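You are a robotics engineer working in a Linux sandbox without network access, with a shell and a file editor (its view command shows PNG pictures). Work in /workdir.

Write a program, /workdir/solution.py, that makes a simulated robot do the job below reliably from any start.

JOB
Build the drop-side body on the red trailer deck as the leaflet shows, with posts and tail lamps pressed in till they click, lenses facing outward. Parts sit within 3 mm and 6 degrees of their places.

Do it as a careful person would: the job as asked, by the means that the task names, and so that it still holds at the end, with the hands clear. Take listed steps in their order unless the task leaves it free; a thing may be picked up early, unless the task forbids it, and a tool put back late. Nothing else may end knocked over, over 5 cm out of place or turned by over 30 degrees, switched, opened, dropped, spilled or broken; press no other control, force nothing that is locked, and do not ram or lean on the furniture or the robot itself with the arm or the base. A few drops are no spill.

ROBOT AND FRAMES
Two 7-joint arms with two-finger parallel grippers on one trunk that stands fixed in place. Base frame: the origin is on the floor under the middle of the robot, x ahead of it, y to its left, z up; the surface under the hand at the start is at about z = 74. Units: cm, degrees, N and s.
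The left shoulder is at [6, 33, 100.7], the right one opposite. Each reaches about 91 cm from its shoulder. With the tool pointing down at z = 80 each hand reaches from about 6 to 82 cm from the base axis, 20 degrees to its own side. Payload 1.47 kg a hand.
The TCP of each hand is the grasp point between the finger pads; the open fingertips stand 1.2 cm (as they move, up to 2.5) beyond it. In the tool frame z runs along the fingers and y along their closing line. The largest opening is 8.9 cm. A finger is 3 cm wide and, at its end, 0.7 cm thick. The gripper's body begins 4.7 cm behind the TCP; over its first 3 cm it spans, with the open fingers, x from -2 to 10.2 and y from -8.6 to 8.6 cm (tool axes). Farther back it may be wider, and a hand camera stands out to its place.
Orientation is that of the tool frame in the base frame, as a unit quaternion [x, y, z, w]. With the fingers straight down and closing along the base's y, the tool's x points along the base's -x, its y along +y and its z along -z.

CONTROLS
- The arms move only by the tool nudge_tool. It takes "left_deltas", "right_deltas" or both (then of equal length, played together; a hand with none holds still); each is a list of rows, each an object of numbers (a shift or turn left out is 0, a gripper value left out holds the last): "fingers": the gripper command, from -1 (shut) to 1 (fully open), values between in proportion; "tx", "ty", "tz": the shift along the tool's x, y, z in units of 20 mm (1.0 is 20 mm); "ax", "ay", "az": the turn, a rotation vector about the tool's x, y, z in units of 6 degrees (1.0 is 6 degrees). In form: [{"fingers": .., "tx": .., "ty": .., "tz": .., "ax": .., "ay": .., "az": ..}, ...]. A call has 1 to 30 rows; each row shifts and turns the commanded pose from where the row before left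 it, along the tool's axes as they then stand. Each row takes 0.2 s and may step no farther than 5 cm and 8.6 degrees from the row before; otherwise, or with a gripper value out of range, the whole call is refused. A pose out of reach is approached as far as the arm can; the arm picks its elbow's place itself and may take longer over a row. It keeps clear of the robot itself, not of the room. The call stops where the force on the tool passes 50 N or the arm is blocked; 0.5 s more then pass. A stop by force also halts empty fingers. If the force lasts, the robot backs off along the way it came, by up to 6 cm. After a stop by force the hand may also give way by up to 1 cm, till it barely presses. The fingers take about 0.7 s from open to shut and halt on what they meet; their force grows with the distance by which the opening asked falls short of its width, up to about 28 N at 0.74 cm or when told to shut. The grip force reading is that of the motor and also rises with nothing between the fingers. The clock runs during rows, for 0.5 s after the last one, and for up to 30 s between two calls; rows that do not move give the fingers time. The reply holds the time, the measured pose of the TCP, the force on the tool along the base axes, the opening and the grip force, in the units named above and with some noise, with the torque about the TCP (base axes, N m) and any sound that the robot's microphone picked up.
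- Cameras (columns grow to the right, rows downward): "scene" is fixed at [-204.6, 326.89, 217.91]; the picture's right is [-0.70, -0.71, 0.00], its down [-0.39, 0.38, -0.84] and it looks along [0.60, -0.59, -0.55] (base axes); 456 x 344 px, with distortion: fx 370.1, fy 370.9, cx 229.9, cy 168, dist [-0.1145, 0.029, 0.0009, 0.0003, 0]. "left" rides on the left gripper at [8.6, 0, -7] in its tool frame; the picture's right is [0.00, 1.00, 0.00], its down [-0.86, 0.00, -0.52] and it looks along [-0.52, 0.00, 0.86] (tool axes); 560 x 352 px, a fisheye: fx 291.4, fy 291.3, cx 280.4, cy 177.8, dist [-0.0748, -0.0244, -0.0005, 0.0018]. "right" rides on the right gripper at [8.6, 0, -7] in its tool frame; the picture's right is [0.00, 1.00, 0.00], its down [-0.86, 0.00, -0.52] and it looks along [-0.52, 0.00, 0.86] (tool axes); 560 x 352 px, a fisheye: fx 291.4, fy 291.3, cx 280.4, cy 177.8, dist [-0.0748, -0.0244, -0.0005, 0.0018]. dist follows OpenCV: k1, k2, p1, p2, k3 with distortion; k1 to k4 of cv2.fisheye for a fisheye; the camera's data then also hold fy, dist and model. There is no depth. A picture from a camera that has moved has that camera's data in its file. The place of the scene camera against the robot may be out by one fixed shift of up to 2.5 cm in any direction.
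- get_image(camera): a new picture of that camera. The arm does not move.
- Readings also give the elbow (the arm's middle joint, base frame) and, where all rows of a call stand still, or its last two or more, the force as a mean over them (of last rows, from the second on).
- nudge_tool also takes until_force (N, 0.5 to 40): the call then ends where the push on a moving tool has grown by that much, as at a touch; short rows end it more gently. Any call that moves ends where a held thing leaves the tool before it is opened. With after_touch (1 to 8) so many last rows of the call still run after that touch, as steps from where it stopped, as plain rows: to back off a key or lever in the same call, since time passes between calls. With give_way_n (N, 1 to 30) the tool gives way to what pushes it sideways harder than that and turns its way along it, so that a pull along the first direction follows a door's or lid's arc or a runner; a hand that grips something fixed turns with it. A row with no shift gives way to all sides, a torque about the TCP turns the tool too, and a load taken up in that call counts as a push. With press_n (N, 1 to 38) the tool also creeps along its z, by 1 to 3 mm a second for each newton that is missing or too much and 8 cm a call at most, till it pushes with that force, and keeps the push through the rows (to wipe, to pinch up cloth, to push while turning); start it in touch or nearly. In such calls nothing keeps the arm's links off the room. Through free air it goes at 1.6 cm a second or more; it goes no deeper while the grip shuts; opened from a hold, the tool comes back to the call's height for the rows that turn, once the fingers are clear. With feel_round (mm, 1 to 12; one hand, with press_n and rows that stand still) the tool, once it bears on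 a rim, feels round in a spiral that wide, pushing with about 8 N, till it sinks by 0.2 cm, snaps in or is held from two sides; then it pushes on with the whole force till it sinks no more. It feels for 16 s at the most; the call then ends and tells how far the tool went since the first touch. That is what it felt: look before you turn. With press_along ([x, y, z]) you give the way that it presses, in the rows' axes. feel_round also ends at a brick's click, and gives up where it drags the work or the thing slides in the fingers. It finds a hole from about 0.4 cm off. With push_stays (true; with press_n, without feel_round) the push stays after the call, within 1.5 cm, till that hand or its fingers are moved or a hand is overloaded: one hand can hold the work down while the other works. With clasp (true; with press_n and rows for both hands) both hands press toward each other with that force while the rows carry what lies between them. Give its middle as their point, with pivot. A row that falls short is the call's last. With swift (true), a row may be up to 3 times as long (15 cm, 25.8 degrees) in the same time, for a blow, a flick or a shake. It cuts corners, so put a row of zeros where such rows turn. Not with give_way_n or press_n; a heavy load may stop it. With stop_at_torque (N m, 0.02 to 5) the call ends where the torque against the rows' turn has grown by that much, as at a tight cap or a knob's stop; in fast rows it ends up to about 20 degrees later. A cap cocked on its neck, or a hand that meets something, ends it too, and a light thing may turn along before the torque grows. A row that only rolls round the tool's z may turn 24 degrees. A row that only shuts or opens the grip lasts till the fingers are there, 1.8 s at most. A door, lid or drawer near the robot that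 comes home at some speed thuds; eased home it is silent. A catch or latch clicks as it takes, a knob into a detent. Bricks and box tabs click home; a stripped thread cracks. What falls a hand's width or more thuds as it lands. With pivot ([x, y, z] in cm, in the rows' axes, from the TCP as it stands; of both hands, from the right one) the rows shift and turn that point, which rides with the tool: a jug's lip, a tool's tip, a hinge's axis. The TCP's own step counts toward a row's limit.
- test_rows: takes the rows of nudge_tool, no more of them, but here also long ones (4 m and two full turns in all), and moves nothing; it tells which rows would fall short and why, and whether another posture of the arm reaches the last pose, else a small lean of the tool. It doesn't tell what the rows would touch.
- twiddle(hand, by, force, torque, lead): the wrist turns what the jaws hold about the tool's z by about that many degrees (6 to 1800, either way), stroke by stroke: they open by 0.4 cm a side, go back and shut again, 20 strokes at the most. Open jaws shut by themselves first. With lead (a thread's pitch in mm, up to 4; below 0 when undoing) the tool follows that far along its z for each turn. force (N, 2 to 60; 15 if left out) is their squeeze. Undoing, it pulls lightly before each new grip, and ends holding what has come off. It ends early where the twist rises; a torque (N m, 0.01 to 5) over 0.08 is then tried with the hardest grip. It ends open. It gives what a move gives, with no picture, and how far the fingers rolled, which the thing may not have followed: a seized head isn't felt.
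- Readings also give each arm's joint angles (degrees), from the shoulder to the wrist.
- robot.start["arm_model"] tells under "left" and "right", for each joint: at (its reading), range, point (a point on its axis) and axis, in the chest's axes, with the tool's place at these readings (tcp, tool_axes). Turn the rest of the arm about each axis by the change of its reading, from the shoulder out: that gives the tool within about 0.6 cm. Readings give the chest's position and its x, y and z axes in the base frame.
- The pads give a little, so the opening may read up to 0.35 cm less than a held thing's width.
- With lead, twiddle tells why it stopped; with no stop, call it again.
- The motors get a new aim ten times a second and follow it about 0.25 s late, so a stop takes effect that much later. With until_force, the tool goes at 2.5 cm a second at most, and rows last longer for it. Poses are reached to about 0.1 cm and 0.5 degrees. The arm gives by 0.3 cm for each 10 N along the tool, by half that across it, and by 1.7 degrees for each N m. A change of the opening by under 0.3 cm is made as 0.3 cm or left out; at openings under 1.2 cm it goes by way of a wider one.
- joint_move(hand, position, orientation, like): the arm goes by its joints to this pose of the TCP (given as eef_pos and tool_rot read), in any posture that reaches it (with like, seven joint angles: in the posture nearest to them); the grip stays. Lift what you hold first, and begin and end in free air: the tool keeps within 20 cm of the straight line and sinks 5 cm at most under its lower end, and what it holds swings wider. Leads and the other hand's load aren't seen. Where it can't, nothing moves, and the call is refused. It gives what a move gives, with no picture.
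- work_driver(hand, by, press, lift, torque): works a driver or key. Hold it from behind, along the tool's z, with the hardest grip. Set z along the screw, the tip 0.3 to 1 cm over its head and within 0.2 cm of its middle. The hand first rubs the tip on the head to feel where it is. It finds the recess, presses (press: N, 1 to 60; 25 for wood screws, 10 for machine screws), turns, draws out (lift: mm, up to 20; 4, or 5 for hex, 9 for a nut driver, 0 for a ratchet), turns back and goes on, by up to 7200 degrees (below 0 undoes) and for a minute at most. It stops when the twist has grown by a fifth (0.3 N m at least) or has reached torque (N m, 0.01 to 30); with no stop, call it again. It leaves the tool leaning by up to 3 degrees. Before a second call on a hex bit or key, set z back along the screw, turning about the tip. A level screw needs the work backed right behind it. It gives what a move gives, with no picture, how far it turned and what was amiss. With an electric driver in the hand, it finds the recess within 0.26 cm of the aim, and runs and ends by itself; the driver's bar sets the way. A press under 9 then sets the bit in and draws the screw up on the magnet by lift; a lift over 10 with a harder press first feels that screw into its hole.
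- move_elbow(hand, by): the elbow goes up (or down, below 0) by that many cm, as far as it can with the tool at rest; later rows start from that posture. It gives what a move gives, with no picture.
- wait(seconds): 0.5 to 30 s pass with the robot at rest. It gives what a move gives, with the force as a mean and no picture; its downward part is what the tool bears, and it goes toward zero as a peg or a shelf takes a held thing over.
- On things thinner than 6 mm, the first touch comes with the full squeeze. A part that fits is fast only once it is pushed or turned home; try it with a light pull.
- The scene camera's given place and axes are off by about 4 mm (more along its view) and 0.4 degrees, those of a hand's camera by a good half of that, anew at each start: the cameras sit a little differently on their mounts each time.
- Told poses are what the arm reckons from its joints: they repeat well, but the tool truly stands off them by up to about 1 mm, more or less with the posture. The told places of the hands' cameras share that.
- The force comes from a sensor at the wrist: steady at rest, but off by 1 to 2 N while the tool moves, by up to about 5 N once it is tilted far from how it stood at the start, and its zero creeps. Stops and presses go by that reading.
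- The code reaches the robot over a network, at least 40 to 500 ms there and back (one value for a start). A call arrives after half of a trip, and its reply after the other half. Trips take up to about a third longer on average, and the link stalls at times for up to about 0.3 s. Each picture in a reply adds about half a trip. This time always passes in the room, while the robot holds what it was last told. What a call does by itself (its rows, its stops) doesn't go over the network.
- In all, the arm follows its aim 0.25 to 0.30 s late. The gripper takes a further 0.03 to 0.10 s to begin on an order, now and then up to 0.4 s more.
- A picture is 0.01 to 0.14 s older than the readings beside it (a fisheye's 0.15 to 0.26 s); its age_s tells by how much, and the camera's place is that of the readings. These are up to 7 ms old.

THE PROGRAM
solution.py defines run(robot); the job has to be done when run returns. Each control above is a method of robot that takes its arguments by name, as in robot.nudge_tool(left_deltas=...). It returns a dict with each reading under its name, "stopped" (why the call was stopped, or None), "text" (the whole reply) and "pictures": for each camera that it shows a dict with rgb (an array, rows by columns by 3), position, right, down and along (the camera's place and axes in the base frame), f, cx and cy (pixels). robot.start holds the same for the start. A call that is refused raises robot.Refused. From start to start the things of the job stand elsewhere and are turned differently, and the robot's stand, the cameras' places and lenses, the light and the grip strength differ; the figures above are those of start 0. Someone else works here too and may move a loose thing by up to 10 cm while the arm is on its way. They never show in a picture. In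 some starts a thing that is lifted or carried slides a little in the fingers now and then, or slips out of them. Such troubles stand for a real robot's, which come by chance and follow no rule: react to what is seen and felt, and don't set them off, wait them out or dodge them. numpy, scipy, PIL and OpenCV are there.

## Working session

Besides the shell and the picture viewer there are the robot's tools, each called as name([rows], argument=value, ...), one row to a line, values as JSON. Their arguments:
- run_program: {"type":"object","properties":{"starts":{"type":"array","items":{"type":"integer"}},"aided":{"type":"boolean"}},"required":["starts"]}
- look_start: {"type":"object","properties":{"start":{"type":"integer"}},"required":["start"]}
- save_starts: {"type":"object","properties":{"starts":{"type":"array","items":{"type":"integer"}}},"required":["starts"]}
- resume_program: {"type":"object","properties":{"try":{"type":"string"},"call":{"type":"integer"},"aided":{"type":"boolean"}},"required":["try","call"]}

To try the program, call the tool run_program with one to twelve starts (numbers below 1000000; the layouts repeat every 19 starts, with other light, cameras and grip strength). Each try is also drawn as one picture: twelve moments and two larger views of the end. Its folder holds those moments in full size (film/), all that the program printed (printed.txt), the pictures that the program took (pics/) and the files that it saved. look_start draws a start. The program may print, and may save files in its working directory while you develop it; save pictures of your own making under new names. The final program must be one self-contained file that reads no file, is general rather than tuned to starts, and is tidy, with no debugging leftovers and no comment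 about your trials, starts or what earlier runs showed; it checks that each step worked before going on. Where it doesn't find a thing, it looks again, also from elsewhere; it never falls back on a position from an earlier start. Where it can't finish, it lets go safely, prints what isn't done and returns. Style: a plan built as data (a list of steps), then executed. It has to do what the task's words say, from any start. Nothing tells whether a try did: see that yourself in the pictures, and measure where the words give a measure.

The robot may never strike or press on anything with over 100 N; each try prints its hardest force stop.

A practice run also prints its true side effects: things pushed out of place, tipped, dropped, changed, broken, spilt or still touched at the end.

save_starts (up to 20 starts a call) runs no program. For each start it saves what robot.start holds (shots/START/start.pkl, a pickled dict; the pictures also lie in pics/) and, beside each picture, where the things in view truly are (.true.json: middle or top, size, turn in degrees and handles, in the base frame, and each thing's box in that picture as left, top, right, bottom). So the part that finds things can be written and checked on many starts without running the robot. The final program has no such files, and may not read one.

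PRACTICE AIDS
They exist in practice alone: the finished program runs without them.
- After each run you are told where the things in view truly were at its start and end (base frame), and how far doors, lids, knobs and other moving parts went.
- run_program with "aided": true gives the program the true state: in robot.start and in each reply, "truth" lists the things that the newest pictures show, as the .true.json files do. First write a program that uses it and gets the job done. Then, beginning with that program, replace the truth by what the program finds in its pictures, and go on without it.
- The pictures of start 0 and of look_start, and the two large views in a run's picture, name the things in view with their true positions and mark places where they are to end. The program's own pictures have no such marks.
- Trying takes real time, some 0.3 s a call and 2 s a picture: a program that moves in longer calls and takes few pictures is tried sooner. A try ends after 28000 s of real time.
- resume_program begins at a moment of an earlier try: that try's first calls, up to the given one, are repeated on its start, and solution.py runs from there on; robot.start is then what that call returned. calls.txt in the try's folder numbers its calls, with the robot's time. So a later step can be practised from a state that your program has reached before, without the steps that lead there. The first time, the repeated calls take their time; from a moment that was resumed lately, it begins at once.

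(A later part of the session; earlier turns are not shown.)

```bash
cd /workdir && cat src/30_vision.py src/35_search.py src/37_calibration.py
```

```text
# ---------------------------------------------------------------- pictures

# For each colour: its log(R/G) and log(B/G), their spreads, and its least and greatest brightness
# against the table's.
PALETTE = {
    WOOD: (0.19, -0.29, 0.07, 0.10, 0.25, 3.0),
    BROWN: (0.36, -0.38, 0.10, 0.13, 0.15, 3.0),
    RED: (1.25, -0.08, 0.35, 0.17, 0.20, 3.0),
    AMBER: (0.50, -1.50, 0.17, 0.55, 0.55, 3.0),
    YELLOW: (0.22, -1.50, 0.11, 0.55, 0.45, 3.0),
    GREEN: (-0.75, -0.50, 0.30, 0.16, 0.20, 3.0),
    BLUE: (-0.50, 0.58, 0.22, 0.22, 0.20, 3.0),
    GREY: (-0.01, 0.00, 0.06, 0.07, 0.33, 3.0),
    WHITE: (0.02, -0.04, 0.05, 0.07, 0.65, 9.0),
    BLACK: (0.05, -0.05, 0.16, 0.16, 0.00, 0.40),
}
TABLE_TINT = np.array([1.21, 1.0, 0.75])


def camera_pose(picture):
    axes = np.array([picture["right"], picture["down"], picture["along"]]).T
    return pose(picture["position"], Rotation.from_matrix(axes).as_matrix())


def white_balance(rgb):
    """The gains that give the wooden table, which fills most of the picture, its usual tint."""
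    sample = rgb[5:200, 100:460].reshape(-1, 3) + 1.0
    a, b = np.log(sample[:, 0] / sample[:, 1]), np.log(sample[:, 2] / sample[:, 1])
    wood = (np.abs(a - 0.19) < 0.17) & (np.abs(b + 0.29) < 0.17) & (sample[:, 1] > 50)
    return TABLE_TINT / np.exp([np.median(a[wood]), 0, np.median(b[wood])]) if wood.sum() > 3000 else np.ones(3)


def tint_error(seen, expected):
    """How far a tint is off; being still more vivid than a vivid colour hardly counts."""
    error = seen - expected
    return np.where(error * expected > 0, 0.3 * error, error) if abs(expected) > 0.55 else error


class View:
    """One picture of a hand camera, with the pose of the tool from which it was taken."""

    def __init__(self, hand, picture, tool, mount, balance, opening=8.9):
        self.hand, self.tool, self.mount, self.opening = hand, tool, mount, opening
        self.focal = np.array([picture["f"], picture["fy"]])
        self.centre = np.array([picture["cx"], picture["cy"]])
        self.dist = np.asarray(picture["dist"], float)
        self.image = (picture["rgb"] * balance).astype(np.float32)

    @property
    def camera(self):
        return self.tool @ self.mount

    @cached_property
    def fingers(self):
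        return Solids.of(finger_pieces(self.opening)).at(self.tool)

    @cached_property
    def coarse_rays(self):
        height, width = self.image.shape[:2]
        return self.rays(np.stack(np.meshgrid(np.arange(2, width, 4), np.arange(2, height, 4)), axis=-1))

    def render(self, solids):
        """Maps of the range and the colour that these solids and the hand's own fingers would show."""
        ranges, colours, _ = Solids.join([solids, self.fingers]).cast(self.camera[:3, 3], self.coarse_rays.reshape(-1, 3))
        return [cv2.resize(values.reshape(self.coarse_rays.shape[:2]).astype(np.float32), self.image.shape[1::-1],
                           interpolation=cv2.INTER_NEAREST) for values in (ranges, colours)]

    def shows(self, point):
        ray = point - self.camera[:3, 3]
        return self.pixels(point)[1] and self.fingers.cast(self.camera[:3, 3], unit(ray)[None])[0][0] > np.linalg.norm(ray)

    def _stretch(self, angle):
        return 1 + np.polyval(np.r_[self.dist[::-1], 0], angle * angle)

    def pixels(self, points):
        """Where points of the base frame lie in the picture, and whether they lie well inside it."""
        local = carry(inverse(self.camera), points)
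        radius = np.hypot(local[..., 0], local[..., 1]) + 1e-9
        angle = np.arctan2(radius, local[..., 2])
        pixels = self.centre + self.focal * local[..., :2] * (angle * self._stretch(angle) / radius)[..., None]
        height, width = self.image.shape[:2]
        inside = (angle < 1.03) & (pixels > 4).all(axis=-1) & (pixels < (width - 5, height - 5)).all(axis=-1)
        return pixels, inside

    def rays(self, pixels):
        """The unit directions, in the base frame, in which these pixels look."""
        flat = (pixels - self.centre) / self.focal
        bent = np.linalg.norm(flat, axis=-1) + 1e-9
        angle = bent.copy()
        for _ in range(10):
            angle = bent / self._stretch(angle)
        local = np.concatenate([flat * (np.sin(angle) / bent)[..., None], np.cos(angle)[..., None]], axis=-1)
        return local @ self.camera[:3, :3].T

    @cached_property
    def likeness(self):
        """For each colour, a map of how well each pixel agrees with it, from 0 to 1."""
        smooth = cv2.GaussianBlur(self.image, (0, 0), 0.9)
        logs = np.log(smooth + 6)
        a, b = logs[..., 0] - logs[..., 1], logs[..., 2] - logs[..., 1]
        value = smooth.max(axis=2)
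        wood = (np.abs(a - 0.19) < 0.1) & (np.abs(b + 0.29) < 0.12) & (value > 45)
        level = float(np.median(value[wood])) if wood.sum() > 2000 else 120.0
        grain = (2.0 / (smooth.mean(axis=2) + 6)) ** 2
        maps = np.empty((ANY + 1,) + a.shape, np.float32)
        for colour, (a0, b0, sa, sb, darkest, brightest) in PALETTE.items():
            off = tint_error(a, a0) ** 2 / (sa * sa + grain) + tint_error(b, b0) ** 2 / (sb * sb + grain)
            lit = np.clip((value / level - darkest) / 0.1 + 1, 0, 1)
            lit *= np.clip((brightest - value / level) / 0.15 + 1, 0, 1)
            maps[colour] = lit / (1 + (off / 4) ** 2)
        maps[HOLE] = np.clip((0.75 - value / level) / 0.3, 0, 1)
        maps[STEEL] = np.maximum(maps[GREY], maps[WHITE])
        maps[ANY] = 0.6
        return maps

    def agreement(self, colours, pixels):
        height, width = self.image.shape[:2]
        column = np.clip(np.rint(pixels[..., 0]).astype(int), 0, width - 1)
        row = np.clip(np.rint(pixels[..., 1]).astype(int), 0, height - 1)
        return self.likeness[colours, row, column]


@dataclass
class Edges:
    """The points of a model's edges that a view should show, with the colours on their two sides."""
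    points: np.ndarray
    ways: np.ndarray
    before: np.ndarray
    after: np.ndarray
    weights: np.ndarray


def expected_edges(view, shape, T, others):
    """The edges of a shape at pose T that the view shows clear of other edges."""
    eye, focal = view.camera[:3, 3], view.focal[0]
    points, ways = carry(T, shape.edge_points), shape.edge_ways @ T[:3, :3].T
    on_axis = shape.edge_radii > 0
    middles, axes, radii = points[on_axis], ways[on_axis], shape.edge_radii[on_axis, None]
    aside = np.cross(middles - eye, axes)
    sine = np.minimum(radii / np.linalg.norm(aside, axis=1, keepdims=True), 1)
    middles, aside = middles + radii * sine * np.cross(unit(aside), axes), unit(aside) * radii * np.sqrt(1 - sine ** 2)
    order = np.r_[np.nonzero(~on_axis)[0], np.tile(np.nonzero(on_axis)[0], 2)]
    points, ways = np.vstack([points[~on_axis], middles + aside, middles - aside]), ways[order]
    steps, sharp = shape.edge_steps[order], shape.edge_radii[order] == 0
    ranges = np.linalg.norm(points - eye, axis=1)
    rays = (points - eye) / ranges[:, None]
    across = np.cross(rays, ways)
    length = focal * steps * np.linalg.norm(across, axis=1) / ranges
    stride = np.maximum(1, (3.0 / (length + 1e-6)).astype(int))
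    keep = view.pixels(points)[1] & (np.arange(len(points)) // 4 % stride == 0) & (stride < 12)
    scene = Solids.join([shape.solids.at(T), others])
    keep[keep] = scene.cast(eye, rays[keep])[0] > ranges[keep] - 0.08
    points, ways, rays, across = points[keep], ways[keep], rays[keep], unit(across[keep])
    sides = [scene.cast(eye, unit(rays + offset / focal * across))[1:] for offset in (-2.6, -0.4, 0.4, 2.6)]
    (c0, n0), (c1, n1), (c2, n2), (c3, n3) = sides
    flat = ((n0 * n1).sum(axis=1) > 0.9) & ((n2 * n3).sum(axis=1) > 0.9)
    crease = sharp[keep] & (c1 == c2) & ((n1 * n2).sum(axis=1) < 0.5) & flat & ~np.isin(c1, (BLACK, HOLE, STEEL, ANY))
    alike = np.isin(c1, (BLACK, HOLE)) & np.isin(c2, (BLACK, HOLE))
    good = (c0 == c1) & (c2 == c3) & ((c1 != c2) | crease) & ~alike
    weights = np.minimum(length * stride, 5.0)[keep] / 5.0 * np.where(crease, 0.4, 1.0)
    back = inverse(T)
    return Edges(carry(back, points[good]), ways[good] @ T[:3, :3], c1[good], c2[good], weights[good])


def match_edges(view, edges, T, reach):
    """Looks across each expected edge for the real one, up to reach pixels off.

    Returns the rays to the edges found, and how much each is to be trusted (0 to 1).
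    """
    points, ways = carry(T, edges.points), edges.ways @ T[:3, :3].T
    pixels = view.pixels(points)[0]
    along = unit(view.pixels(points + 0.01 * ways)[0] - pixels)
    across = np.c_[-along[:, 1], along[:, 0]]
    steps = np.arange(-2 * int(reach) - 6, 2 * int(reach) + 7) / 2
    line = (pixels[:, None] + steps[None, :, None] * across[:, None]).astype(np.float32)
    profile = sum(cv2.remap(view.image, line + (offset * along[:, None]).astype(np.float32), None,
                            cv2.INTER_LINEAR, borderMode=cv2.BORDER_REPLICATE) for offset in (-1.5, 0, 1.5)) / 3
    jump = (profile[:, 8:-4] + profile[:, 9:-3] - profile[:, 4:-8] - profile[:, 3:-9]) / 2
    level = (profile[:, 8:-4] + profile[:, 4:-8]).mean(axis=2) / 2 + 25
    shade = jump.mean(axis=2, keepdims=True)
    strength = np.sqrt(shade[..., 0] ** 2 + ((jump - shade) ** 2).sum(axis=2)) / level
    fits = ((0.15 + view.agreement(edges.before[:, None], line[:, 1:-11]))
            * (0.15 + view.agreement(edges.after[:, None], line[:, 11:-1]))) / 1.3
    peak = np.zeros(strength.shape, bool)
    peak[:, 1:-1] = (strength[:, 1:-1] >= strength[:, :-2]) & (strength[:, 1:-1] > strength[:, 2:])
    worth = peak * fits * np.clip((strength - 0.05) / 0.2, 0, 1)
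    best = (worth * np.exp(-0.7 * (steps[6:-6] / reach) ** 2)).argmax(axis=1)
    rows = np.arange(len(best))
    window = profile[rows[:, None], best[:, None] + np.arange(1, 12)]
    low, high = window[:, :2].mean(axis=1), window[:, -2:].mean(axis=1)
    share = np.einsum("nkc,nc->nk", window[:, 1:-1] - low[:, None], high - low)
    share /= ((high - low) ** 2).sum(axis=1)[:, None] + 1e-6
    offset = steps[6:-6][best] + np.clip(0.5 * (0.5 - share).sum(axis=1), -1, 1)
    return view.rays(pixels + offset[:, None] * across), np.sqrt(worth[rows, best])


def edge_errors(view, edges, T, rays):
    """The misfit of each edge in pixels, and its gradient for a shift of the edge's point."""
    points = carry(T, edges.points)
    offsets = points - view.camera[:3, 3]
    slope = unit(np.cross(rays, edges.ways @ T[:3, :3].T)) * view.focal[0]
    slope /= np.linalg.norm(offsets, axis=1)[:, None]
    return (slope * offsets).sum(axis=1), slope, points


def twist_slopes(frame, slope, points):
    """The gradient of the misfits for a twist of the points in the given frame."""
    slope, arm = slope @ frame[:3, :3], carry(inverse(frame), points)
    return np.c_[slope, np.radians(np.cross(arm, slope))]


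@dataclass
class Fit:
    T: np.ndarray
    support: float      # the share of the expected edges that were found in place
    amount: float       # how much edge was expected
    spread: np.ndarray  # the uncertainty left in each of the six freedoms
    merit: float = 0.0

    def good(self, support=0.45, amount=6.0):
        return self.support >= support and self.amount >= amount


def fit_shape(shape, guess, freedom, sights, reaches=(6, 3, 2), pivot=None):
    """Refines the pose of a shape from its edges.

    sights lists (view, other solids).  freedom gives the spread of the guess along and about the
    axes of pivot, a frame that rides with the shape.
    """
    pivot = np.eye(4) if pivot is None else pivot
    freedom, state = np.maximum(np.asarray(freedom, float), 1e-4), np.zeros(6)
    T, normal, found, amount = guess, np.diag(freedom ** -2), 0.0, 0.0
    for reach in reaches:
        matched = []
        for view, others in sights:
            edges = expected_edges(view, shape, T, others)
            if len(edges.points):
                matched.append((view, edges) + match_edges(view, edges, T, reach))
        for scale in (0.5 * reach, 0.35 * reach, 0.25 * reach):
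            normal, pull, found, amount = np.diag(freedom ** -2), -state / freedom ** 2, 0.0, 0.0
            for view, edges, rays, trust in matched:
                error, slope, points = edge_errors(view, edges, T, rays)
                slopes = twist_slopes(T @ pivot, slope, points)
                weight = edges.weights * trust / (1 + (error / scale) ** 2) ** 2
                normal += slopes.T @ (slopes * weight[:, None])
                pull -= slopes.T @ (weight * error)
                found += float(edges.weights @ (np.minimum(1.5 * trust, 1) * (np.abs(error) < 1.2)))
                amount += float(edges.weights.sum())
            state = state + np.linalg.solve(normal, pull)
            T = guess @ pivot @ twist(state) @ inverse(pivot)
    return Fit(T, found / max(amount, 1e-6), amount, np.sqrt(np.diag(np.linalg.inv(normal))))


# ---------------------------------------------------------------- finding things

TABLE = Solids.of([block(WOOD, (15, 115), (-80, 130), (TABLE_Z - 4, TABLE_Z))])
WORK_AREA = np.array([(26.0, -66.0), (100.0, 60.0)])
CELL = 0.4


class ColourMap:
    """What a set of views shows on level planes, leaving out known things: how well each place agrees with a colour."""

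    def __init__(self, views, known, area):
        self.views, self.known = views, known
        self.grid = np.stack(np.meshgrid(*(np.arange(low, high, CELL) for low, high in area.T)), axis=-1)
        self.open_pixels = [cv2.erode(((colours == WOOD) | (ranges > 1e3)).astype(np.float32), np.ones((5, 5)))
                            for ranges, colours in (view.render(known) for view in views)]
        self.planes, self.layers = {}, {}

    def _plane(self, height):
        points = np.dstack([self.grid, np.full(self.grid.shape[:2], height)])
        for view, open_pixels in zip(self.views, self.open_pixels):
            pixels, inside = view.pixels(points)
            pixels = pixels.astype(np.float32)
            nearness = (1600 / ((points - view.camera[:3, 3]) ** 2).sum(axis=2)) ** 1.5
            yield view, pixels, (inside * cv2.remap(open_pixels, pixels, None, cv2.INTER_NEAREST) * nearness).astype(np.float32)

    def layer(self, colour, height):
        height = round(height * 2) / 2
        if (colour, height) not in self.layers:
            if height not in self.planes:
                self.planes = {height: list(self._plane(height))}
            sights = self.planes[height]
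            total = sum(w * cv2.remap(v.likeness[colour], pixels, None, cv2.INTER_LINEAR) for v, pixels, w in sights)
            self.layers[colour, height] = total / (sum(w for _, _, w in sights) + 0.05)
        return self.layers[colour, height]


def stencils(shape, rest, colours):
    """For each telling colour, at two heights: where on that plane the shape shows the colour."""
    solids, faces = shape.solids.at(rest), carry(rest, shape.face_points)
    size = int(np.ceil((np.linalg.norm(faces[:, :2], axis=1).max() + 2.0) / CELL))
    grid = np.stack(np.meshgrid(*[np.arange(-size, size + 1) * CELL] * 2), axis=-1).reshape(-1, 2)
    eyes = [np.array([0, 0, 45.0])] + [carry(turn(z=a), (18, 0, 45)) for a in range(0, 360, 60)]
    for colour in colours:
        for height in {round(2 * h) / 2 for h in np.percentile(faces[shape.face_colours == colour, 2], (50, 85))}:
            points = np.c_[grid, np.full(len(grid), height)]
            seen = [solids.cast(eye + rest[:3, 3] * UP, unit(points - eye - rest[:3, 3] * UP))[1] for eye in eyes]
            share = np.mean(np.array(seen) == colour, axis=0).reshape(2 * size + 1, -1).astype(np.float32)
            if share.max() > 0.3:
                inner = share ** 2
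                ring = cv2.dilate((share > 0.4 * share.max()).astype(np.float32), np.ones((7, 7))) * (1 - share) ** 3
                yield colour, height, inner / inner.sum() - 0.8 * ring / ring.sum()


def likely_poses(colour_map, shape, rest, colours, period, count):
    """The most promising poses of a shape that lies as in rest, at any place and heading."""
    kernels = list(stencils(shape, rest, colours))
    layers = [colour_map.layer(colour, height) for colour, height, _ in kernels]
    size = len(kernels[0][2])
    step = min(20.0, np.degrees(1.0 / (CELL * size / 2 - 1.6)))
    found = []
    for yaw in np.linspace(0, period, max(1, int(np.ceil(period / step))), endpoint=False):
        warp = cv2.getRotationMatrix2D((size // 2, size // 2), -yaw, 1)
        scores = [cv2.filter2D(layer, -1, cv2.warpAffine(kernel, warp, (size, size)), borderType=cv2.BORDER_CONSTANT)
                  for layer, (_, _, kernel) in zip(layers, kernels)]
        score = np.exp(np.log(np.maximum(scores, 0) + 0.03).mean(axis=0)) - 0.03
        rows, columns = np.nonzero((score >= cv2.dilate(score, np.ones((5, 5)))) & (score > 0.04))
        found += [(score[r, c], yaw, colour_map.grid[r, c]) for r, c in zip(rows, columns)]
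    chosen = []
    for score, yaw, place in sorted(found, key=lambda entry: -entry[0])[:3000]:
        if all(np.linalg.norm(place - p) > 1.5 or abs((yaw - y + period / 2) % period - period / 2) > 2.5 * step
               for _, y, p in chosen):
            chosen.append((score, yaw, place))
        if len(chosen) == count:
            break
    return [(score, shift(*place) @ turn(z=yaw) @ rest) for score, yaw, place in chosen]


def colour_agreement(shape, T, sights):
    """How well the faces of a shape show their colours, and how many cm2 of them are in sight."""
    total = area = 0.0
    for view, others in sights:
        points, eye = carry(T, shape.face_points), view.camera[:3, 3]
        pixels, inside = view.pixels(points)
        rays = unit(points - eye)
        facing = -(rays * (shape.face_normals @ T[:3, :3].T)).sum(axis=1)
        keep = inside & (facing > 0.1) & (shape.face_colours != ANY)
        keep &= np.arange(len(keep)) % (1 + keep.sum() // 400) == 0
        met = Solids.join([shape.solids.at(T), others]).cast(eye, rays[keep])[0]
        keep[keep] = met > np.linalg.norm(points[keep] - eye, axis=1) - 0.05
        weights = (facing * shape.face_areas)[keep]
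        total += float(weights @ view.agreement(shape.face_colours[keep], pixels[keep]))
        area += float(weights.sum())
    return total / (area + 1e-6), area


def best_views(views, point, count):
    """The views that show this point largest."""
    def worth(view):
        off_centre = np.linalg.norm((view.pixels(point)[0] - view.centre) / view.focal)
        return (1.3 - off_centre ** 2) / np.linalg.norm(point - view.camera[:3, 3])
    return sorted((view for view in views if view.shows(point)), key=worth, reverse=True)[:count]


def level_pivot(shape, T):
    """A frame in the middle of the shape whose axes are those of the base."""
    return pose(shape.centre, T[:3, :3].T)


def verify(shape, guess, freedom, views, others, reaches=(7, 4, 2)):
    """Fits the shape near a guess.  The fit's merit tells how well both edges and colours agree."""
    pivot = level_pivot(shape, guess)
    sights = [(view, Solids.join([others, view.fingers])) for view in best_views(views, (guess @ pivot)[:3, 3], 4)]
    fit = fit_shape(shape, guess, freedom, sights, reaches, pivot)
    fit.merit = fit.support * colour_agreement(shape, fit.T, sights)[0] * min(1.0, fit.amount / 8) if sights else 0.0
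    return fit


def search(colour_map, shape, rests, colours, tries=6):
    """Fits of a shape, best first.  rests lists how it may lie, with the yaw after which that looks the same."""
    fits = []
    for rest, period in rests:
        seeds = likely_poses(colour_map, shape, rest, colours, period, tries)
        fits += [verify(shape, T, (0.6, 0.6, 0.06, 0.3, 0.3, 8), colour_map.views, colour_map.known)
                 for score, T in seeds if score > 0.4 * seeds[0][0]]
    return sorted(fits, key=lambda fit: -fit.merit)


def find_leaflet(views, known):
    """The leaflet leans on its stand at the back of the table and faces the robot."""
    shape = LEAFLET.shape
    sights = [(view, Solids.join([known, view.fingers])) for view in best_views(views, np.array([86.0, 0.0, 80.0]), 4)]
    guesses = [shift(x, y, TABLE_Z) @ turn(z=yaw)
               for x in range(74, 99, 3) for y in range(-30, 31, 5) for yaw in (-16, -8, 0, 8, 16)]
    face = shape.face_points[shape.face_normals[:, 0] < -0.5][::7]
    strip = np.array([(x, y, 0) for x in (-1.5, -3.0) for y in np.linspace(-21, 21, 15)]
                     + [(x, y, 0) for x in (1.0, 4.0, 7.0) for y in (-25, -23, 23, 25)])

    def share(points, colours):
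        seen = [np.maximum(*(view.agreement(colour, pixels[inside]) for colour in colours))
                for view, _ in sights for pixels, inside in [view.pixels(points)]]
        return np.concatenate(seen).sum() / (sum(map(len, seen)) + 10)

    guesses.sort(key=lambda T: -share(carry(T, face), (WHITE, GREY)) * share(carry(T, strip), (WOOD, BROWN)) ** 2)
    fits = [verify(shape, T, (2, 3, 0.2, 0.3, 1.5, 5), [view for view, _ in sights], known, (20, 12, 6, 3)) for T in guesses[:6]]
    return max(fits, key=lambda fit: fit.support)


def find_clutter(views, known):
    """Columns that enclose whatever else stands on the table: all that no view sees past."""
    cell, levels = 1.5, TABLE_Z + np.arange(0.8, 44, 2.0)
    xs, ys = np.arange(30, 104, cell), np.arange(-84, 78, cell)
    voxels = np.stack(np.meshgrid(xs, ys, levels, indexing="ij"), axis=-1)
    free, seen = np.zeros(voxels.shape[:3], bool), np.zeros(voxels.shape[:3], int)
    for view in views:
        ranges, colours = view.render(known)
        wooden = np.maximum(view.likeness[WOOD], view.likeness[BROWN]) > 0.5
        explained = wooden | (cv2.dilate(((colours != WOOD) & (ranges < 1e3)).astype(np.uint8), np.ones((9, 9))) > 0)
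        pixels, inside = view.pixels(voxels)
        column, row = np.rint(pixels[inside]).astype(int).T
        nearest = cv2.erode(ranges, np.ones((9, 9)))[row, column]
        in_front = np.linalg.norm(voxels[inside] - view.camera[:3, 3], axis=1) < nearest + 2.0
        seen[inside] += in_front
        free[inside] |= in_front & explained[row, column] & (nearest < 1e3)
    filled = np.cumprod(~free, axis=2).sum(axis=2) * (seen[..., 0] > 0)
    pieces = []
    for y, counts in zip(ys, filled.T):
        for count, run in itertools.groupby(zip(counts, xs), key=lambda entry: entry[0]):
            run = [x for _, x in run]
            if count:
                pieces.append(block(ANY, (run[0] - cell / 2, run[-1] + cell / 2), (y - cell / 2, y + cell / 2),
                                    (TABLE_Z, levels[count - 1] + 1.0)))
    return pieces


def calibrate(shape, T, views):
    """Finds the deck's pose and the true mounts of the cameras together, from many views of the deck.

    The views are corrected in place.  Returns the deck's pose and the mount of each hand.
    """
    mounts = {view.hand: view.mount for view in views}
    hands, tools = list(mounts), [view.tool for view in views]
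    T = guess = shift(T[0, 3], T[1, 3], TABLE_Z + DECK_HEIGHT) @ turn(z=heading(T))
    freedom = np.r_[1, 1, 0.03, 0.02, 0.02, 2, np.tile([0.2, 0.2, 0.4, 0.25, 0.25, 0.25], len(hands)),
                    np.full(6 * len(views), 0.05)]
    state = np.zeros((1 + len(hands) + len(views), 6))
    slots = [(1 + hands.index(view.hand), 1 + len(hands) + i) for i, view in enumerate(views)]
    for reach in (10, 6, 3, 2, 2):
        expected = [expected_edges(view, shape, T, Solids.join([TABLE, view.fingers])) for view in views]
        matched = [(view, slot, edges) + match_edges(view, edges, T, reach)
                   for view, slot, edges in zip(views, slots, expected) if len(edges.points)]
        for scale in (0.5 * reach, 0.3 * reach):
            normal, pull = np.diag(freedom ** -2), -state.ravel() / freedom ** 2
            for view, (mount, tool), edges, rays, trust in matched:
                error, slope, points = edge_errors(view, edges, T, rays)
                slopes = np.zeros((len(error),) + state.shape)
                slopes[:, 0] = twist_slopes(T, slope, points)
                slopes[:, mount] = -twist_slopes(view.camera, slope, points)
                slopes[:, tool] = -twist_slopes(view.tool, slope, points)
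                slopes, weight = slopes.reshape(len(error), -1), edges.weights * trust / (1 + (error / scale) ** 2) ** 2
                normal += slopes.T @ (slopes * weight[:, None])
                pull -= slopes.T @ (weight * error)
            state += np.linalg.solve(normal, pull).reshape(state.shape)
            T = guess @ twist(state[0])
            for view, told, (mount, tool) in zip(views, tools, slots):
                view.mount, view.tool = mounts[view.hand] @ twist(state[mount]), told @ twist(state[tool])
    return T, {view.hand: view.mount for view in views}
```

```bash
cd /workdir && cat src/40_arms.py dev/lib2.py dev/u1.py dev/x3.py dev/xb.py
```

```text
# ---------------------------------------------------------------- the arms

class Kinematics:
    """The joints of one arm.  Every method works on many postures at once."""

    def __init__(self, start, hand):
        model = start["arm_model"][hand]
        chest = pose(start["chest position"], np.array(start["chest axes"]).T)
        self.rest, self.limits = np.array(model["at"]), np.array(model["range"])
        self.points, self.axes = carry(chest, model["point"]), unit(np.array(model["axis"]) @ chest[:3, :3].T)
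        self.tool = chest @ pose(model["tcp"], Rotation.from_matrix(np.array(model["tool_axes"]).T).as_matrix())
        self.shoulder = self.points[0]

    def forward(self, joints):
        """The tool's poses, and the points and axes of the joints."""
        count = len(joints)
        R, t = np.tile(np.eye(3), (count, 1, 1)), np.zeros((count, 3))
        points, axes = np.empty((count, 7, 3)), np.empty((count, 7, 3))
        for i, angle in enumerate(np.radians(joints - self.rest).T):
            points[:, i], axes[:, i] = R @ self.points[i] + t, R @ self.axes[i]
            K = np.cross(np.eye(3), self.axes[i])
            R = R @ (np.eye(3) + np.sin(angle)[:, None, None] * K + (1 - np.cos(angle))[:, None, None] * (K @ K))
            t = points[:, i] - R @ self.points[i]
        tools = np.tile(np.eye(4), (count, 1, 1))
        tools[:, :3, :3], tools[:, :3, 3] = R @ self.tool[:3, :3], R @ self.tool[:3, 3] + t
        return tools, points, axes

    def slack(self, tools):
        """How much farther the arm could stretch at these poses."""
        way = tools[..., :3, 2]
        wrist = tools[..., :3, 3] - 24.7 * way - self.shoulder
        along = (wrist * way).sum(axis=-1)
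        across = np.sqrt(np.maximum((wrist * wrist).sum(axis=-1) - along ** 2, 0))
        return 64.8 - np.hypot(along, across - 7.6)

    def solve(self, tools):
        """Elbow-up postures for these poses, and the strain of each: infinite where there is none."""
        tools = np.asarray(tools).reshape(-1, 4, 4)
        joints, strain = np.zeros((len(tools), 7)), np.full(len(tools), np.inf)
        slack = self.slack(tools)
        some = slack > 0.5
        goal, free = tools[some], [0, 1, 3, 4, 5, 6]
        wrist = goal[:, :3, 3] - 24.7 * goal[:, :3, 2] - self.shoulder
        q = np.tile([0.0, 15, 0, 90, 0, 70, 0], (len(goal), 1))
        q[:, 0] = np.degrees(np.arctan2(wrist[:, 1], wrist[:, 0])) * self.axes[0, 2]
        now, _, axes = self.forward(q)
        between_x = np.swapaxes(now[:, :3, :3], 1, 2) @ goal[:, :3, :3]
        roll = np.arctan2(between_x[:, 1, 0] - between_x[:, 0, 1], between_x[:, 0, 0] + between_x[:, 1, 1])
        q[:, 6] = np.degrees(roll) * np.sign(self.axes[6] @ self.tool[:3, 2])
        busy = np.ones(len(goal), bool)
        for _ in range(30):
            if not busy.any():
                break
            now, points, axes = self.forward(q[busy])
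            twisted = Rotation.from_matrix(goal[busy, :3, :3] @ np.swapaxes(now[:, :3, :3], 1, 2)).as_rotvec()
            error = np.c_[goal[busy, :3, 3] - now[:, :3, 3], 30 * twisted]
            J = np.concatenate([np.cross(axes, now[:, None, :3, 3] - points), 30 * axes], axis=2)[:, free]
            step = np.degrees(np.linalg.solve(J @ np.swapaxes(J, 1, 2) + np.eye(6), J @ error[..., None])[..., 0])
            step *= np.minimum(1, 25 / (np.abs(step).max(axis=1, keepdims=True) + 1e-9))
            q[np.ix_(busy, free)] += step
            q[:, 3] = np.clip(q[:, 3], 24, 175)
            busy[busy] = np.linalg.norm(error, axis=1) > 0.05
        q[:, [0, 4, 6]] = (q[:, [0, 4, 6]] + 180) % 360 - 180
        margin = np.minimum(q - self.limits[:, 0], self.limits[:, 1] - q).min(axis=1)
        cost = (np.maximum(0, 3 - slack[some]) * 6 + np.maximum(0, 30 - margin) * 0.6
                + np.maximum(0, 35 - q[:, 5]) * 0.6)
        joints[some], strain[some] = q, np.where(~busy & (margin > 8) & (q[:, 5] > 12), cost, np.inf)
        return joints, strain


class Arm:
    """One arm: its latest readings, the pose that it was last told, and its camera."""

    def __init__(self, robot, hand):
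        self.robot, self.hand = robot, hand
        self.kinematics = Kinematics(robot.start, hand)
        self.read(robot.start)
        self.aim = self.tool
        picture = robot.start["pictures"][hand]
        self.told_mount = self.mount = inverse(self.tool) @ camera_pose(picture)
        self.balance = white_balance(picture["rgb"])

    def read(self, reply):
        rotation = Rotation.from_quat(reply[self.hand + "_tool_rot"]).as_matrix()
        self.tool = pose(reply[self.hand + "_eef_pos"], rotation)
        self.joints = np.array(reply[self.hand + "_joint angles"], float)
        self.opening = float(reply[self.hand + "_width"])
        self.force = np.array(reply[self.hand + "_wrist_force"], float)
        self.torque = np.array(reply[self.hand + "_wrist_torque"], float)
        self.reply, self.stopped = reply, reply.get("stopped")

    def look(self):
        picture = self.robot.get_image(camera=self.hand)["pictures"][self.hand]
        tool = camera_pose(picture) @ inverse(self.told_mount)
        return View(self.hand, picture, tool, self.mount, self.balance, self.opening)

    def _play(self, rows, **options):
        self.read(self.robot.nudge_tool(**{self.hand + "_deltas": rows}, **options))

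    def slide(self, *targets, pace=4.0, opening=None, still=0, **options):
        """Moves the tool in straight lines through the targets, at so many cm a row."""
        rows, passed = [], [self.aim]
        for target in targets:
            count = max(1, int(np.ceil(max(distance(self.aim, target) / pace, angle_between(self.aim, target) / 8))))
            way = [between(self.aim, target, i / count) for i in range(count + 1)]
            rows += [dict(zip(("tx", "ty", "tz", "ax", "ay", "az"),
                              map(float, six_of(inverse(a) @ b) / (2, 2, 2, 6, 6, 6)))) for a, b in zip(way, way[1:])]
            self.aim = target
            passed += way[1:]
        rows += [{"tz": 0.0} for _ in range(still)]
        if opening is not None:
            rows[0]["fingers"] = float(np.clip(2 * opening / WIDE_OPEN - 1, -1, 1))
        for first in range(0, len(rows), 30):
            self._play(rows[first:first + 30], **options)
            if self.stopped and "row's line" in self.stopped and targets:
                line = [between(a, b, share) for a, b in zip(passed, passed[1:]) for share in np.linspace(0, 1, 21)]
                self.aim = min(line, key=lambda T: distance(T, self.tool))
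            elif self.stopped or "press_n" in options or "give_way_n" in options:
                self.aim = self.tool
            if self.stopped:
                return False
        return True

    def set_fingers(self, opening):
        self._play([{"fingers": float(np.clip(2 * opening / WIDE_OPEN - 1, -1, 1))}])
        if self.stopped:
            self.aim = self.tool

    def swing(self, target):
        """Goes to a pose by the joints, into an elbow-up posture."""
        joints, strain = self.kinematics.solve(target)
        like = {"like": [float(q) for q in joints[0]]} if np.isfinite(strain[0]) else {}
        try:
            self.read(self.robot.joint_move(hand=self.hand, position=[float(x) for x in target[:3, 3]],
                                            orientation=[float(x) for x in Rotation.from_matrix(target[:3, :3]).as_quat()],
                                            **like))
        except self.robot.Refused:
            return False
        arrived = not self.stopped and distance(self.tool, target) < 1.0
        self.aim = target if arrived else self.tool
        return arrived
import glob,pickle,sys,time,json
sys.path.insert(0,'/workdir/dev')
import und
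from und import load,save,grid
for _f in sorted(glob.glob('/workdir/src/*.py')): exec(compile(open(_f).read(),_f,'exec'))
np.set_printoptions(precision=2,suppress=True,linewidth=190)
def ldv(f):
    v=View.__new__(View); d=load(f); d={k:x for k,x in d.items() if k not in('fingers','clear','likeness')}; v.__dict__.update(d); v.image=v.image.astype(np.float32); return v
CAL=load('/workdir/dev/cal19.pkl')
def views_of(s):
    d=glob.glob(f'/workdir/runs/01[12]_start{s}')[0]; vs=[ldv(f) for f in sorted(glob.glob(d+'/v_*.pkl'))]
    for v in vs: v.mount=CAL[s][1][v.hand]
    return vs
def tt(n,s):
    out=[]
    for c in('left','right','scene'):
        for t in json.load(open(f'/workdir/shots/{s}/pics/000_{c}.true.json'))['things']:
            if t['name']==n and not any(np.allclose(t['centre'],o['centre']) for o in out): out.append(t)
    return out
def show(v,box=None,s=2,g=.75,marks=None):
    im=(255*np.clip(v.image/255,0,1)**g).astype(np.uint8)
    im=cv2.resize(im,None,fx=s,fy=s,interpolation=cv2.INTER_CUBIC)
    for pts,c in marks or []:
        px,ins=v.pixels(pts)
        for p in px[ins]:
            x,y=np.rint((p+.5)*s-.5).astype(int); im[y:y+1+(s>=2),x:x+1+(s>=2)]=c
    if box is not None:
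        if len(box)==3:
            c=v.pixels(np.array(box[0],float))[0]; x=int(np.clip(c[0]-box[1]/2,0,560-box[1])); y=int(np.clip(c[1]-box[2]/2,0,352-box[2])); box=(x,y,x+box[1],y+box[2])
        im=im[int(box[1]*s):int(box[1]*s)+int((box[3]-box[1])*s),int(box[0]*s):int(box[0]*s)+int((box[2]-box[0])*s)]
    im=np.ascontiguousarray(im[::-1,::-1]); cv2.putText(im,str(getattr(v,'name','')),(5,16),0,0.55,(255,255,0),1); return im
def edge_marks(view,shape,T,others):
    e=expected_edges(view,shape,T,others)
    if not len(e.points): return []
    rays,trust=match_edges(view,e,T,2); err=edge_errors(view,e,T,rays)[0]; ok=(trust>.3)&(abs(err)<1.2); P=carry(T,e.points)
    return [(P[ok],(0,255,0)),(P[~ok],(255,0,255))]
def tile(ims,cols,out='/workdir/v/a.png'):
    h=max(i.shape[0] for i in ims); w=max(i.shape[1] for i in ims); M=np.zeros(((len(ims)+cols-1)//cols*h,cols*w,3),np.uint8)
    for k,i in enumerate(ims): M[k//cols*h:k//cols*h+i.shape[0],k%cols*w:k%cols*w+i.shape[1]]=i
    save(out,M)
def rect(view,F,ur,vr,ppc,gamma=1.0):
    a=np.arange(ur[0],ur[1],1/ppc); b=np.arange(vr[0],vr[1],1/ppc)
    P=F[:3,3]+a[None,:,None]*F[:3,0]+b[:,None,None]*F[:3,1]
    m=view.pixels(P)[0].astype(np.float32)
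    im=cv2.remap(view.image,m,None,cv2.INTER_CUBIC); im=(255*np.clip(im/255,0,1)**gamma).astype(np.uint8)
    return grid(im,ur,vr,ppc)
def edge_table(shape,sights,minn=8):
    """sights: (view, T, others)"""
    rows={}
    for v,T,o in sights:
        e=expected_edges(v,shape,T,o)
        if not len(e.points): continue
        r,tr=match_edges(v,e,T,3); err,sl,_=edge_errors(v,e,T,r); sl=sl@T[:3,:3]
        for p,w,r,s,t in zip(e.points,e.ways,err,sl,tr):
            if t<.3 or abs(r)>3: continue
            a=int(np.argmax(abs(w))); k=(a,)+tuple(np.round(np.delete(p,a),2)); rows.setdefault(k,[]).append(np.r_[np.delete(s,a),r])
    for k in sorted(rows):
        A=np.array(rows[k])
        if len(A)<minn: continue
        d=-np.linalg.solve(A[:,:2].T@A[:,:2]+np.eye(2)*50,A[:,:2].T@A[:,2]); print('xyz'[k[0]],np.array(k[1:]),len(A),'->',np.array(k[1:])+d)
def campose(pic): return camera_pose(pic)
def toolpose(st,h): return pose(st[h+'_eef_pos'],Rotation.from_quat(st[h+'_tool_rot']).as_matrix())
def V(n,h,run='005_start3'):
    st=load('/workdir/shots/3/start.pkl'); M=inverse(toolpose(st,h))@campose(st['pictures'][h]); pic=load(f'/workdir/runs/{run}/snap_{n}.pkl')['pic']
    v=View(h,pic,campose(pic)@inverse(M),load('/workdir/dev/cal3.pkl')[0][h],white_balance(st['pictures'][h]['rgb'])); v.name=n; return v
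def oth(v,extra=[]): return Solids.join([TABLE,v.fingers]+extra)
def smooth_support(shape,T,v,o):
    e=expected_edges(v,shape,T,o)
    if not len(e.points): return 0,0
    r,tr=match_edges(v,e,T,3); err=edge_errors(v,e,T,r)[0]
    return float(e.weights@(np.minimum(1.5*tr,1)/(1+(err/.8)**2))),float(e.weights.sum())
def tune(make,par,groups,free,steps=(.08,.04,.02),fixed=()):
    """groups: [ [T, views, extra] ]; coordinate descent over the sizes"""
    def cost(par,keep=False):
        S,off=make(**par); a=b=0
        for g in groups:
            sights=[(v,oth(v,g[2])) for v in g[1]]; T0=g[0]@off
            T=fit_shape(S,T0,free,sights,(3,2),level_pivot(S,T0)).T
            if keep: g.append(T) if len(g)==3 else g.__setitem__(3,T)
            for v,o in sights: x,y=smooth_support(S,T,v,o); a+=x; b+=y
        return a/b
    best=cost(par); print('start %.3f'%best)
    for st in steps:
        for k in par:
            if k in fixed: continue
            for d in(st,-st):
                moved_=False
                while True:
                    q=dict(par); q[k]=round(par[k]+d,3); c=cost(q)
                    if c>best+.001: best,par,moved_=c,q,True
                    else: break
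                if moved_: break
        print('%.3f'%best,par)
    cost(par,True); return make(**par)[0]
from lib2 import *
import os
def go(s):
    vs=views_of(s); TD=CAL[s][0]; known=[TABLE,DECK.shape.solids.at(TD)]; out=f'{s:2d} '; found=[('deck',TD)]
    for k in (COMB,POST_BLOCK,BOW_RACK,POLE_REST,LEAFLET,TOOLBOX,LAMP,LAMP,EXTINGUISHER,LAMP_BLOCK):
        t=time.time(); G=Shape.group([(k.shape,np.eye(4))]+[(c.shape,T) for c,T in k.load])
        if k is LEAFLET: fits=[find_leaflet(vs,Solids.join(known))]; fits[0].merit=fits[0].support
        else: fits=search(ColourMap(vs,Solids.join(known),WORK_AREA),G,k.lying(74)[:1],k.colours)
        f=fits[0]; other=[g.merit for g in fits if distance(g.T,f.T)>3]+[0]
        out+='%s %.2f/%.2f '%(k.name[:6],f.merit,other[0])+('(%.0f %.0f %.0f) '%(*f.T[:2,3],heading(f.T)) if k in(LAMP,EXTINGUISHER,LEAFLET) else '')
        known.append(G.solids.at(f.T)); found.append((k.name,f.T))
    cl=find_clutter(vs,Solids.join(known)); pickle.dump((found,cl),open(f'/workdir/dev/w{s}.pkl','wb'))
    return out+str(len(cl))
for s in map(int,sys.argv[1:]): print(go(s),flush=True)

def gaze(arm, point, span, bearing, lean):
    R=turn(z=bearing)@turn(y=lean)@DOWN; cam=R@arm.mount
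    return moved(R,np.asarray(point)-span*cam[:3,2]-cam[:3,3])
PARK={'left':shift(32,42,108)@turn(z=180)@DOWN,'right':shift(32,-42,108)@turn(z=180)@DOWN}
def run(robot):
    A={h:Arm(robot,h) for h in HANDS}; D=deck_shape(); views=[]; t0=time.time()
    for h,a in A.items():
        v=View(h,robot.start['pictures'][h],a.tool,a.mount,a.balance); v.name='start'+h; views.append(v)
        d=dict(v.__dict__); d['image']=v.image.astype(np.float16); pickle.dump(d,open(f'v_start{h}.pkl','wb'))
    for h,sg in (('right',-1),('left',1)):
        a=A[h]
        for i,(x,y,b,l) in enumerate(((58,8,180,31),(66,40,180,22))):
            g=gaze(a,(x,sg*y,74),44,b,l); log(h,a.swing(g),a.joints); views.append(snap(a,f'sv{h}{i}'))
        log(a.swing(PARK[h]),a.joints)
    fits=search(ColourMap(views),D,[(shift(0,0,78.6),360)],(RED,GREY),TABLE); TD=fits[0].T; log([round(f.merit,2) for f in fits])
    cal=[]
    for h,sg in (('right',-1),('left',1)):
        a=A[h]; toward=a.kinematics.shoulder-TD[:3,3]; az=np.degrees(np.arctan2(toward[1],toward[0]))
        for i,(b,l) in enumerate(((az+90,25),(az,31),(az-90,25),(az-150,10))):
            for pull in range(0,40,3):
                g=gaze(a,TD[:3,3]+pull*unit(toward*(1,1,0)),29,b,l)
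                if a.kinematics.solve(g)[1][0]<15 and g[0,3]<72: break
            log(h,pull,g[:3,3],a.swing(g),a.joints); cal.append(snap(a,f'cal{h}{i}'))
        log(a.swing(PARK[h]))
    T,M=calibrate(D,TD,cal); log(six_of(T),[six_of(inverse(A[h].told_mount)@M[h]) for h in HANDS])
    print('time %.0f'%(time.time()-t0))

import pickle, time
np.set_printoptions(precision=2,suppress=True,linewidth=190)
LOG=open('log.txt','w',buffering=1)
def log(*a): print(*a,file=LOG)
TABLE=Solids.of([block(WOOD,(20,110),(-70,130),(70,74))])
def fing(v): return Solids.of(gripper_pieces(v.opening)[:7]).at(v.tool)
def oth(v,extra=[]): return Solids.join([TABLE,fing(v)]+extra)
def snap(a,name):
    v=a.look(); v.name=name; im=v.image; v.image=im.astype(np.float16)
    pickle.dump(v.__dict__,open(f'v_{name}.pkl','wb')); v.image=im; return v
def state(a,tag,goal=None):
    r=a.reply; e=a.tool[:3,3]-(a.aim if goal is None else goal)[:3,3]; ea=vector_of(a.tool[:3,:3]@(a.aim if goal is None else goal)[:3,:3].T)
    log(tag,a.hand[0],'t%.1f'%r['clock'],a.tool[:3,3],'err',e,ea,'F',a.force,'Tq',a.torque,'w%.2f'%a.opening,'g%.0f'%r[a.hand+'_grip_force'],(a.stopped or '')[11:].replace('the force on the tool changed by as much as was asked; the commanded pose now lies on the row\'s line, as far along as the tool got','UF').replace('the commanded pose','cp'),{k:v for k,v in r.items() if not k.startswith(('left','right','chest','clock','stopped','text','pictures','truth'))} or '')
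def setup(robot):
    now=robot.start; st=pickle.load(open('/workdir/shots/3/start.pkl','rb'))
    class Rb:
        start=st
        def __getattr__(s,k): return getattr(robot,k)
    A={h:Arm(Rb(),h) for h in HANDS}
    for a in A.values(): a.read(now); a.aim=a.tool
    M,TD=pickle.load(open('/workdir/dev/cal3.pkl','rb'))
    for h in HANDS: A[h].mount=M[h]
    return A,TD
def fit(tag,shape,T,free,views,extra=[],reaches=(6,3,2),pivot=None):
    f=fit_shape(shape,T,free,[(v,oth(v,extra)) for v in views],reaches,pivot)
    log('fit',tag,six_of(inverse(T@(np.eye(4) if pivot is None else pivot))@f.T@(np.eye(4) if pivot is None else pivot)),'%.2f %.0f'%(f.support,f.amount),f.spread); return f.T
def tooldown(yaw,tilt=0): return turn(z=yaw)@turn(y=tilt)@DOWN
```

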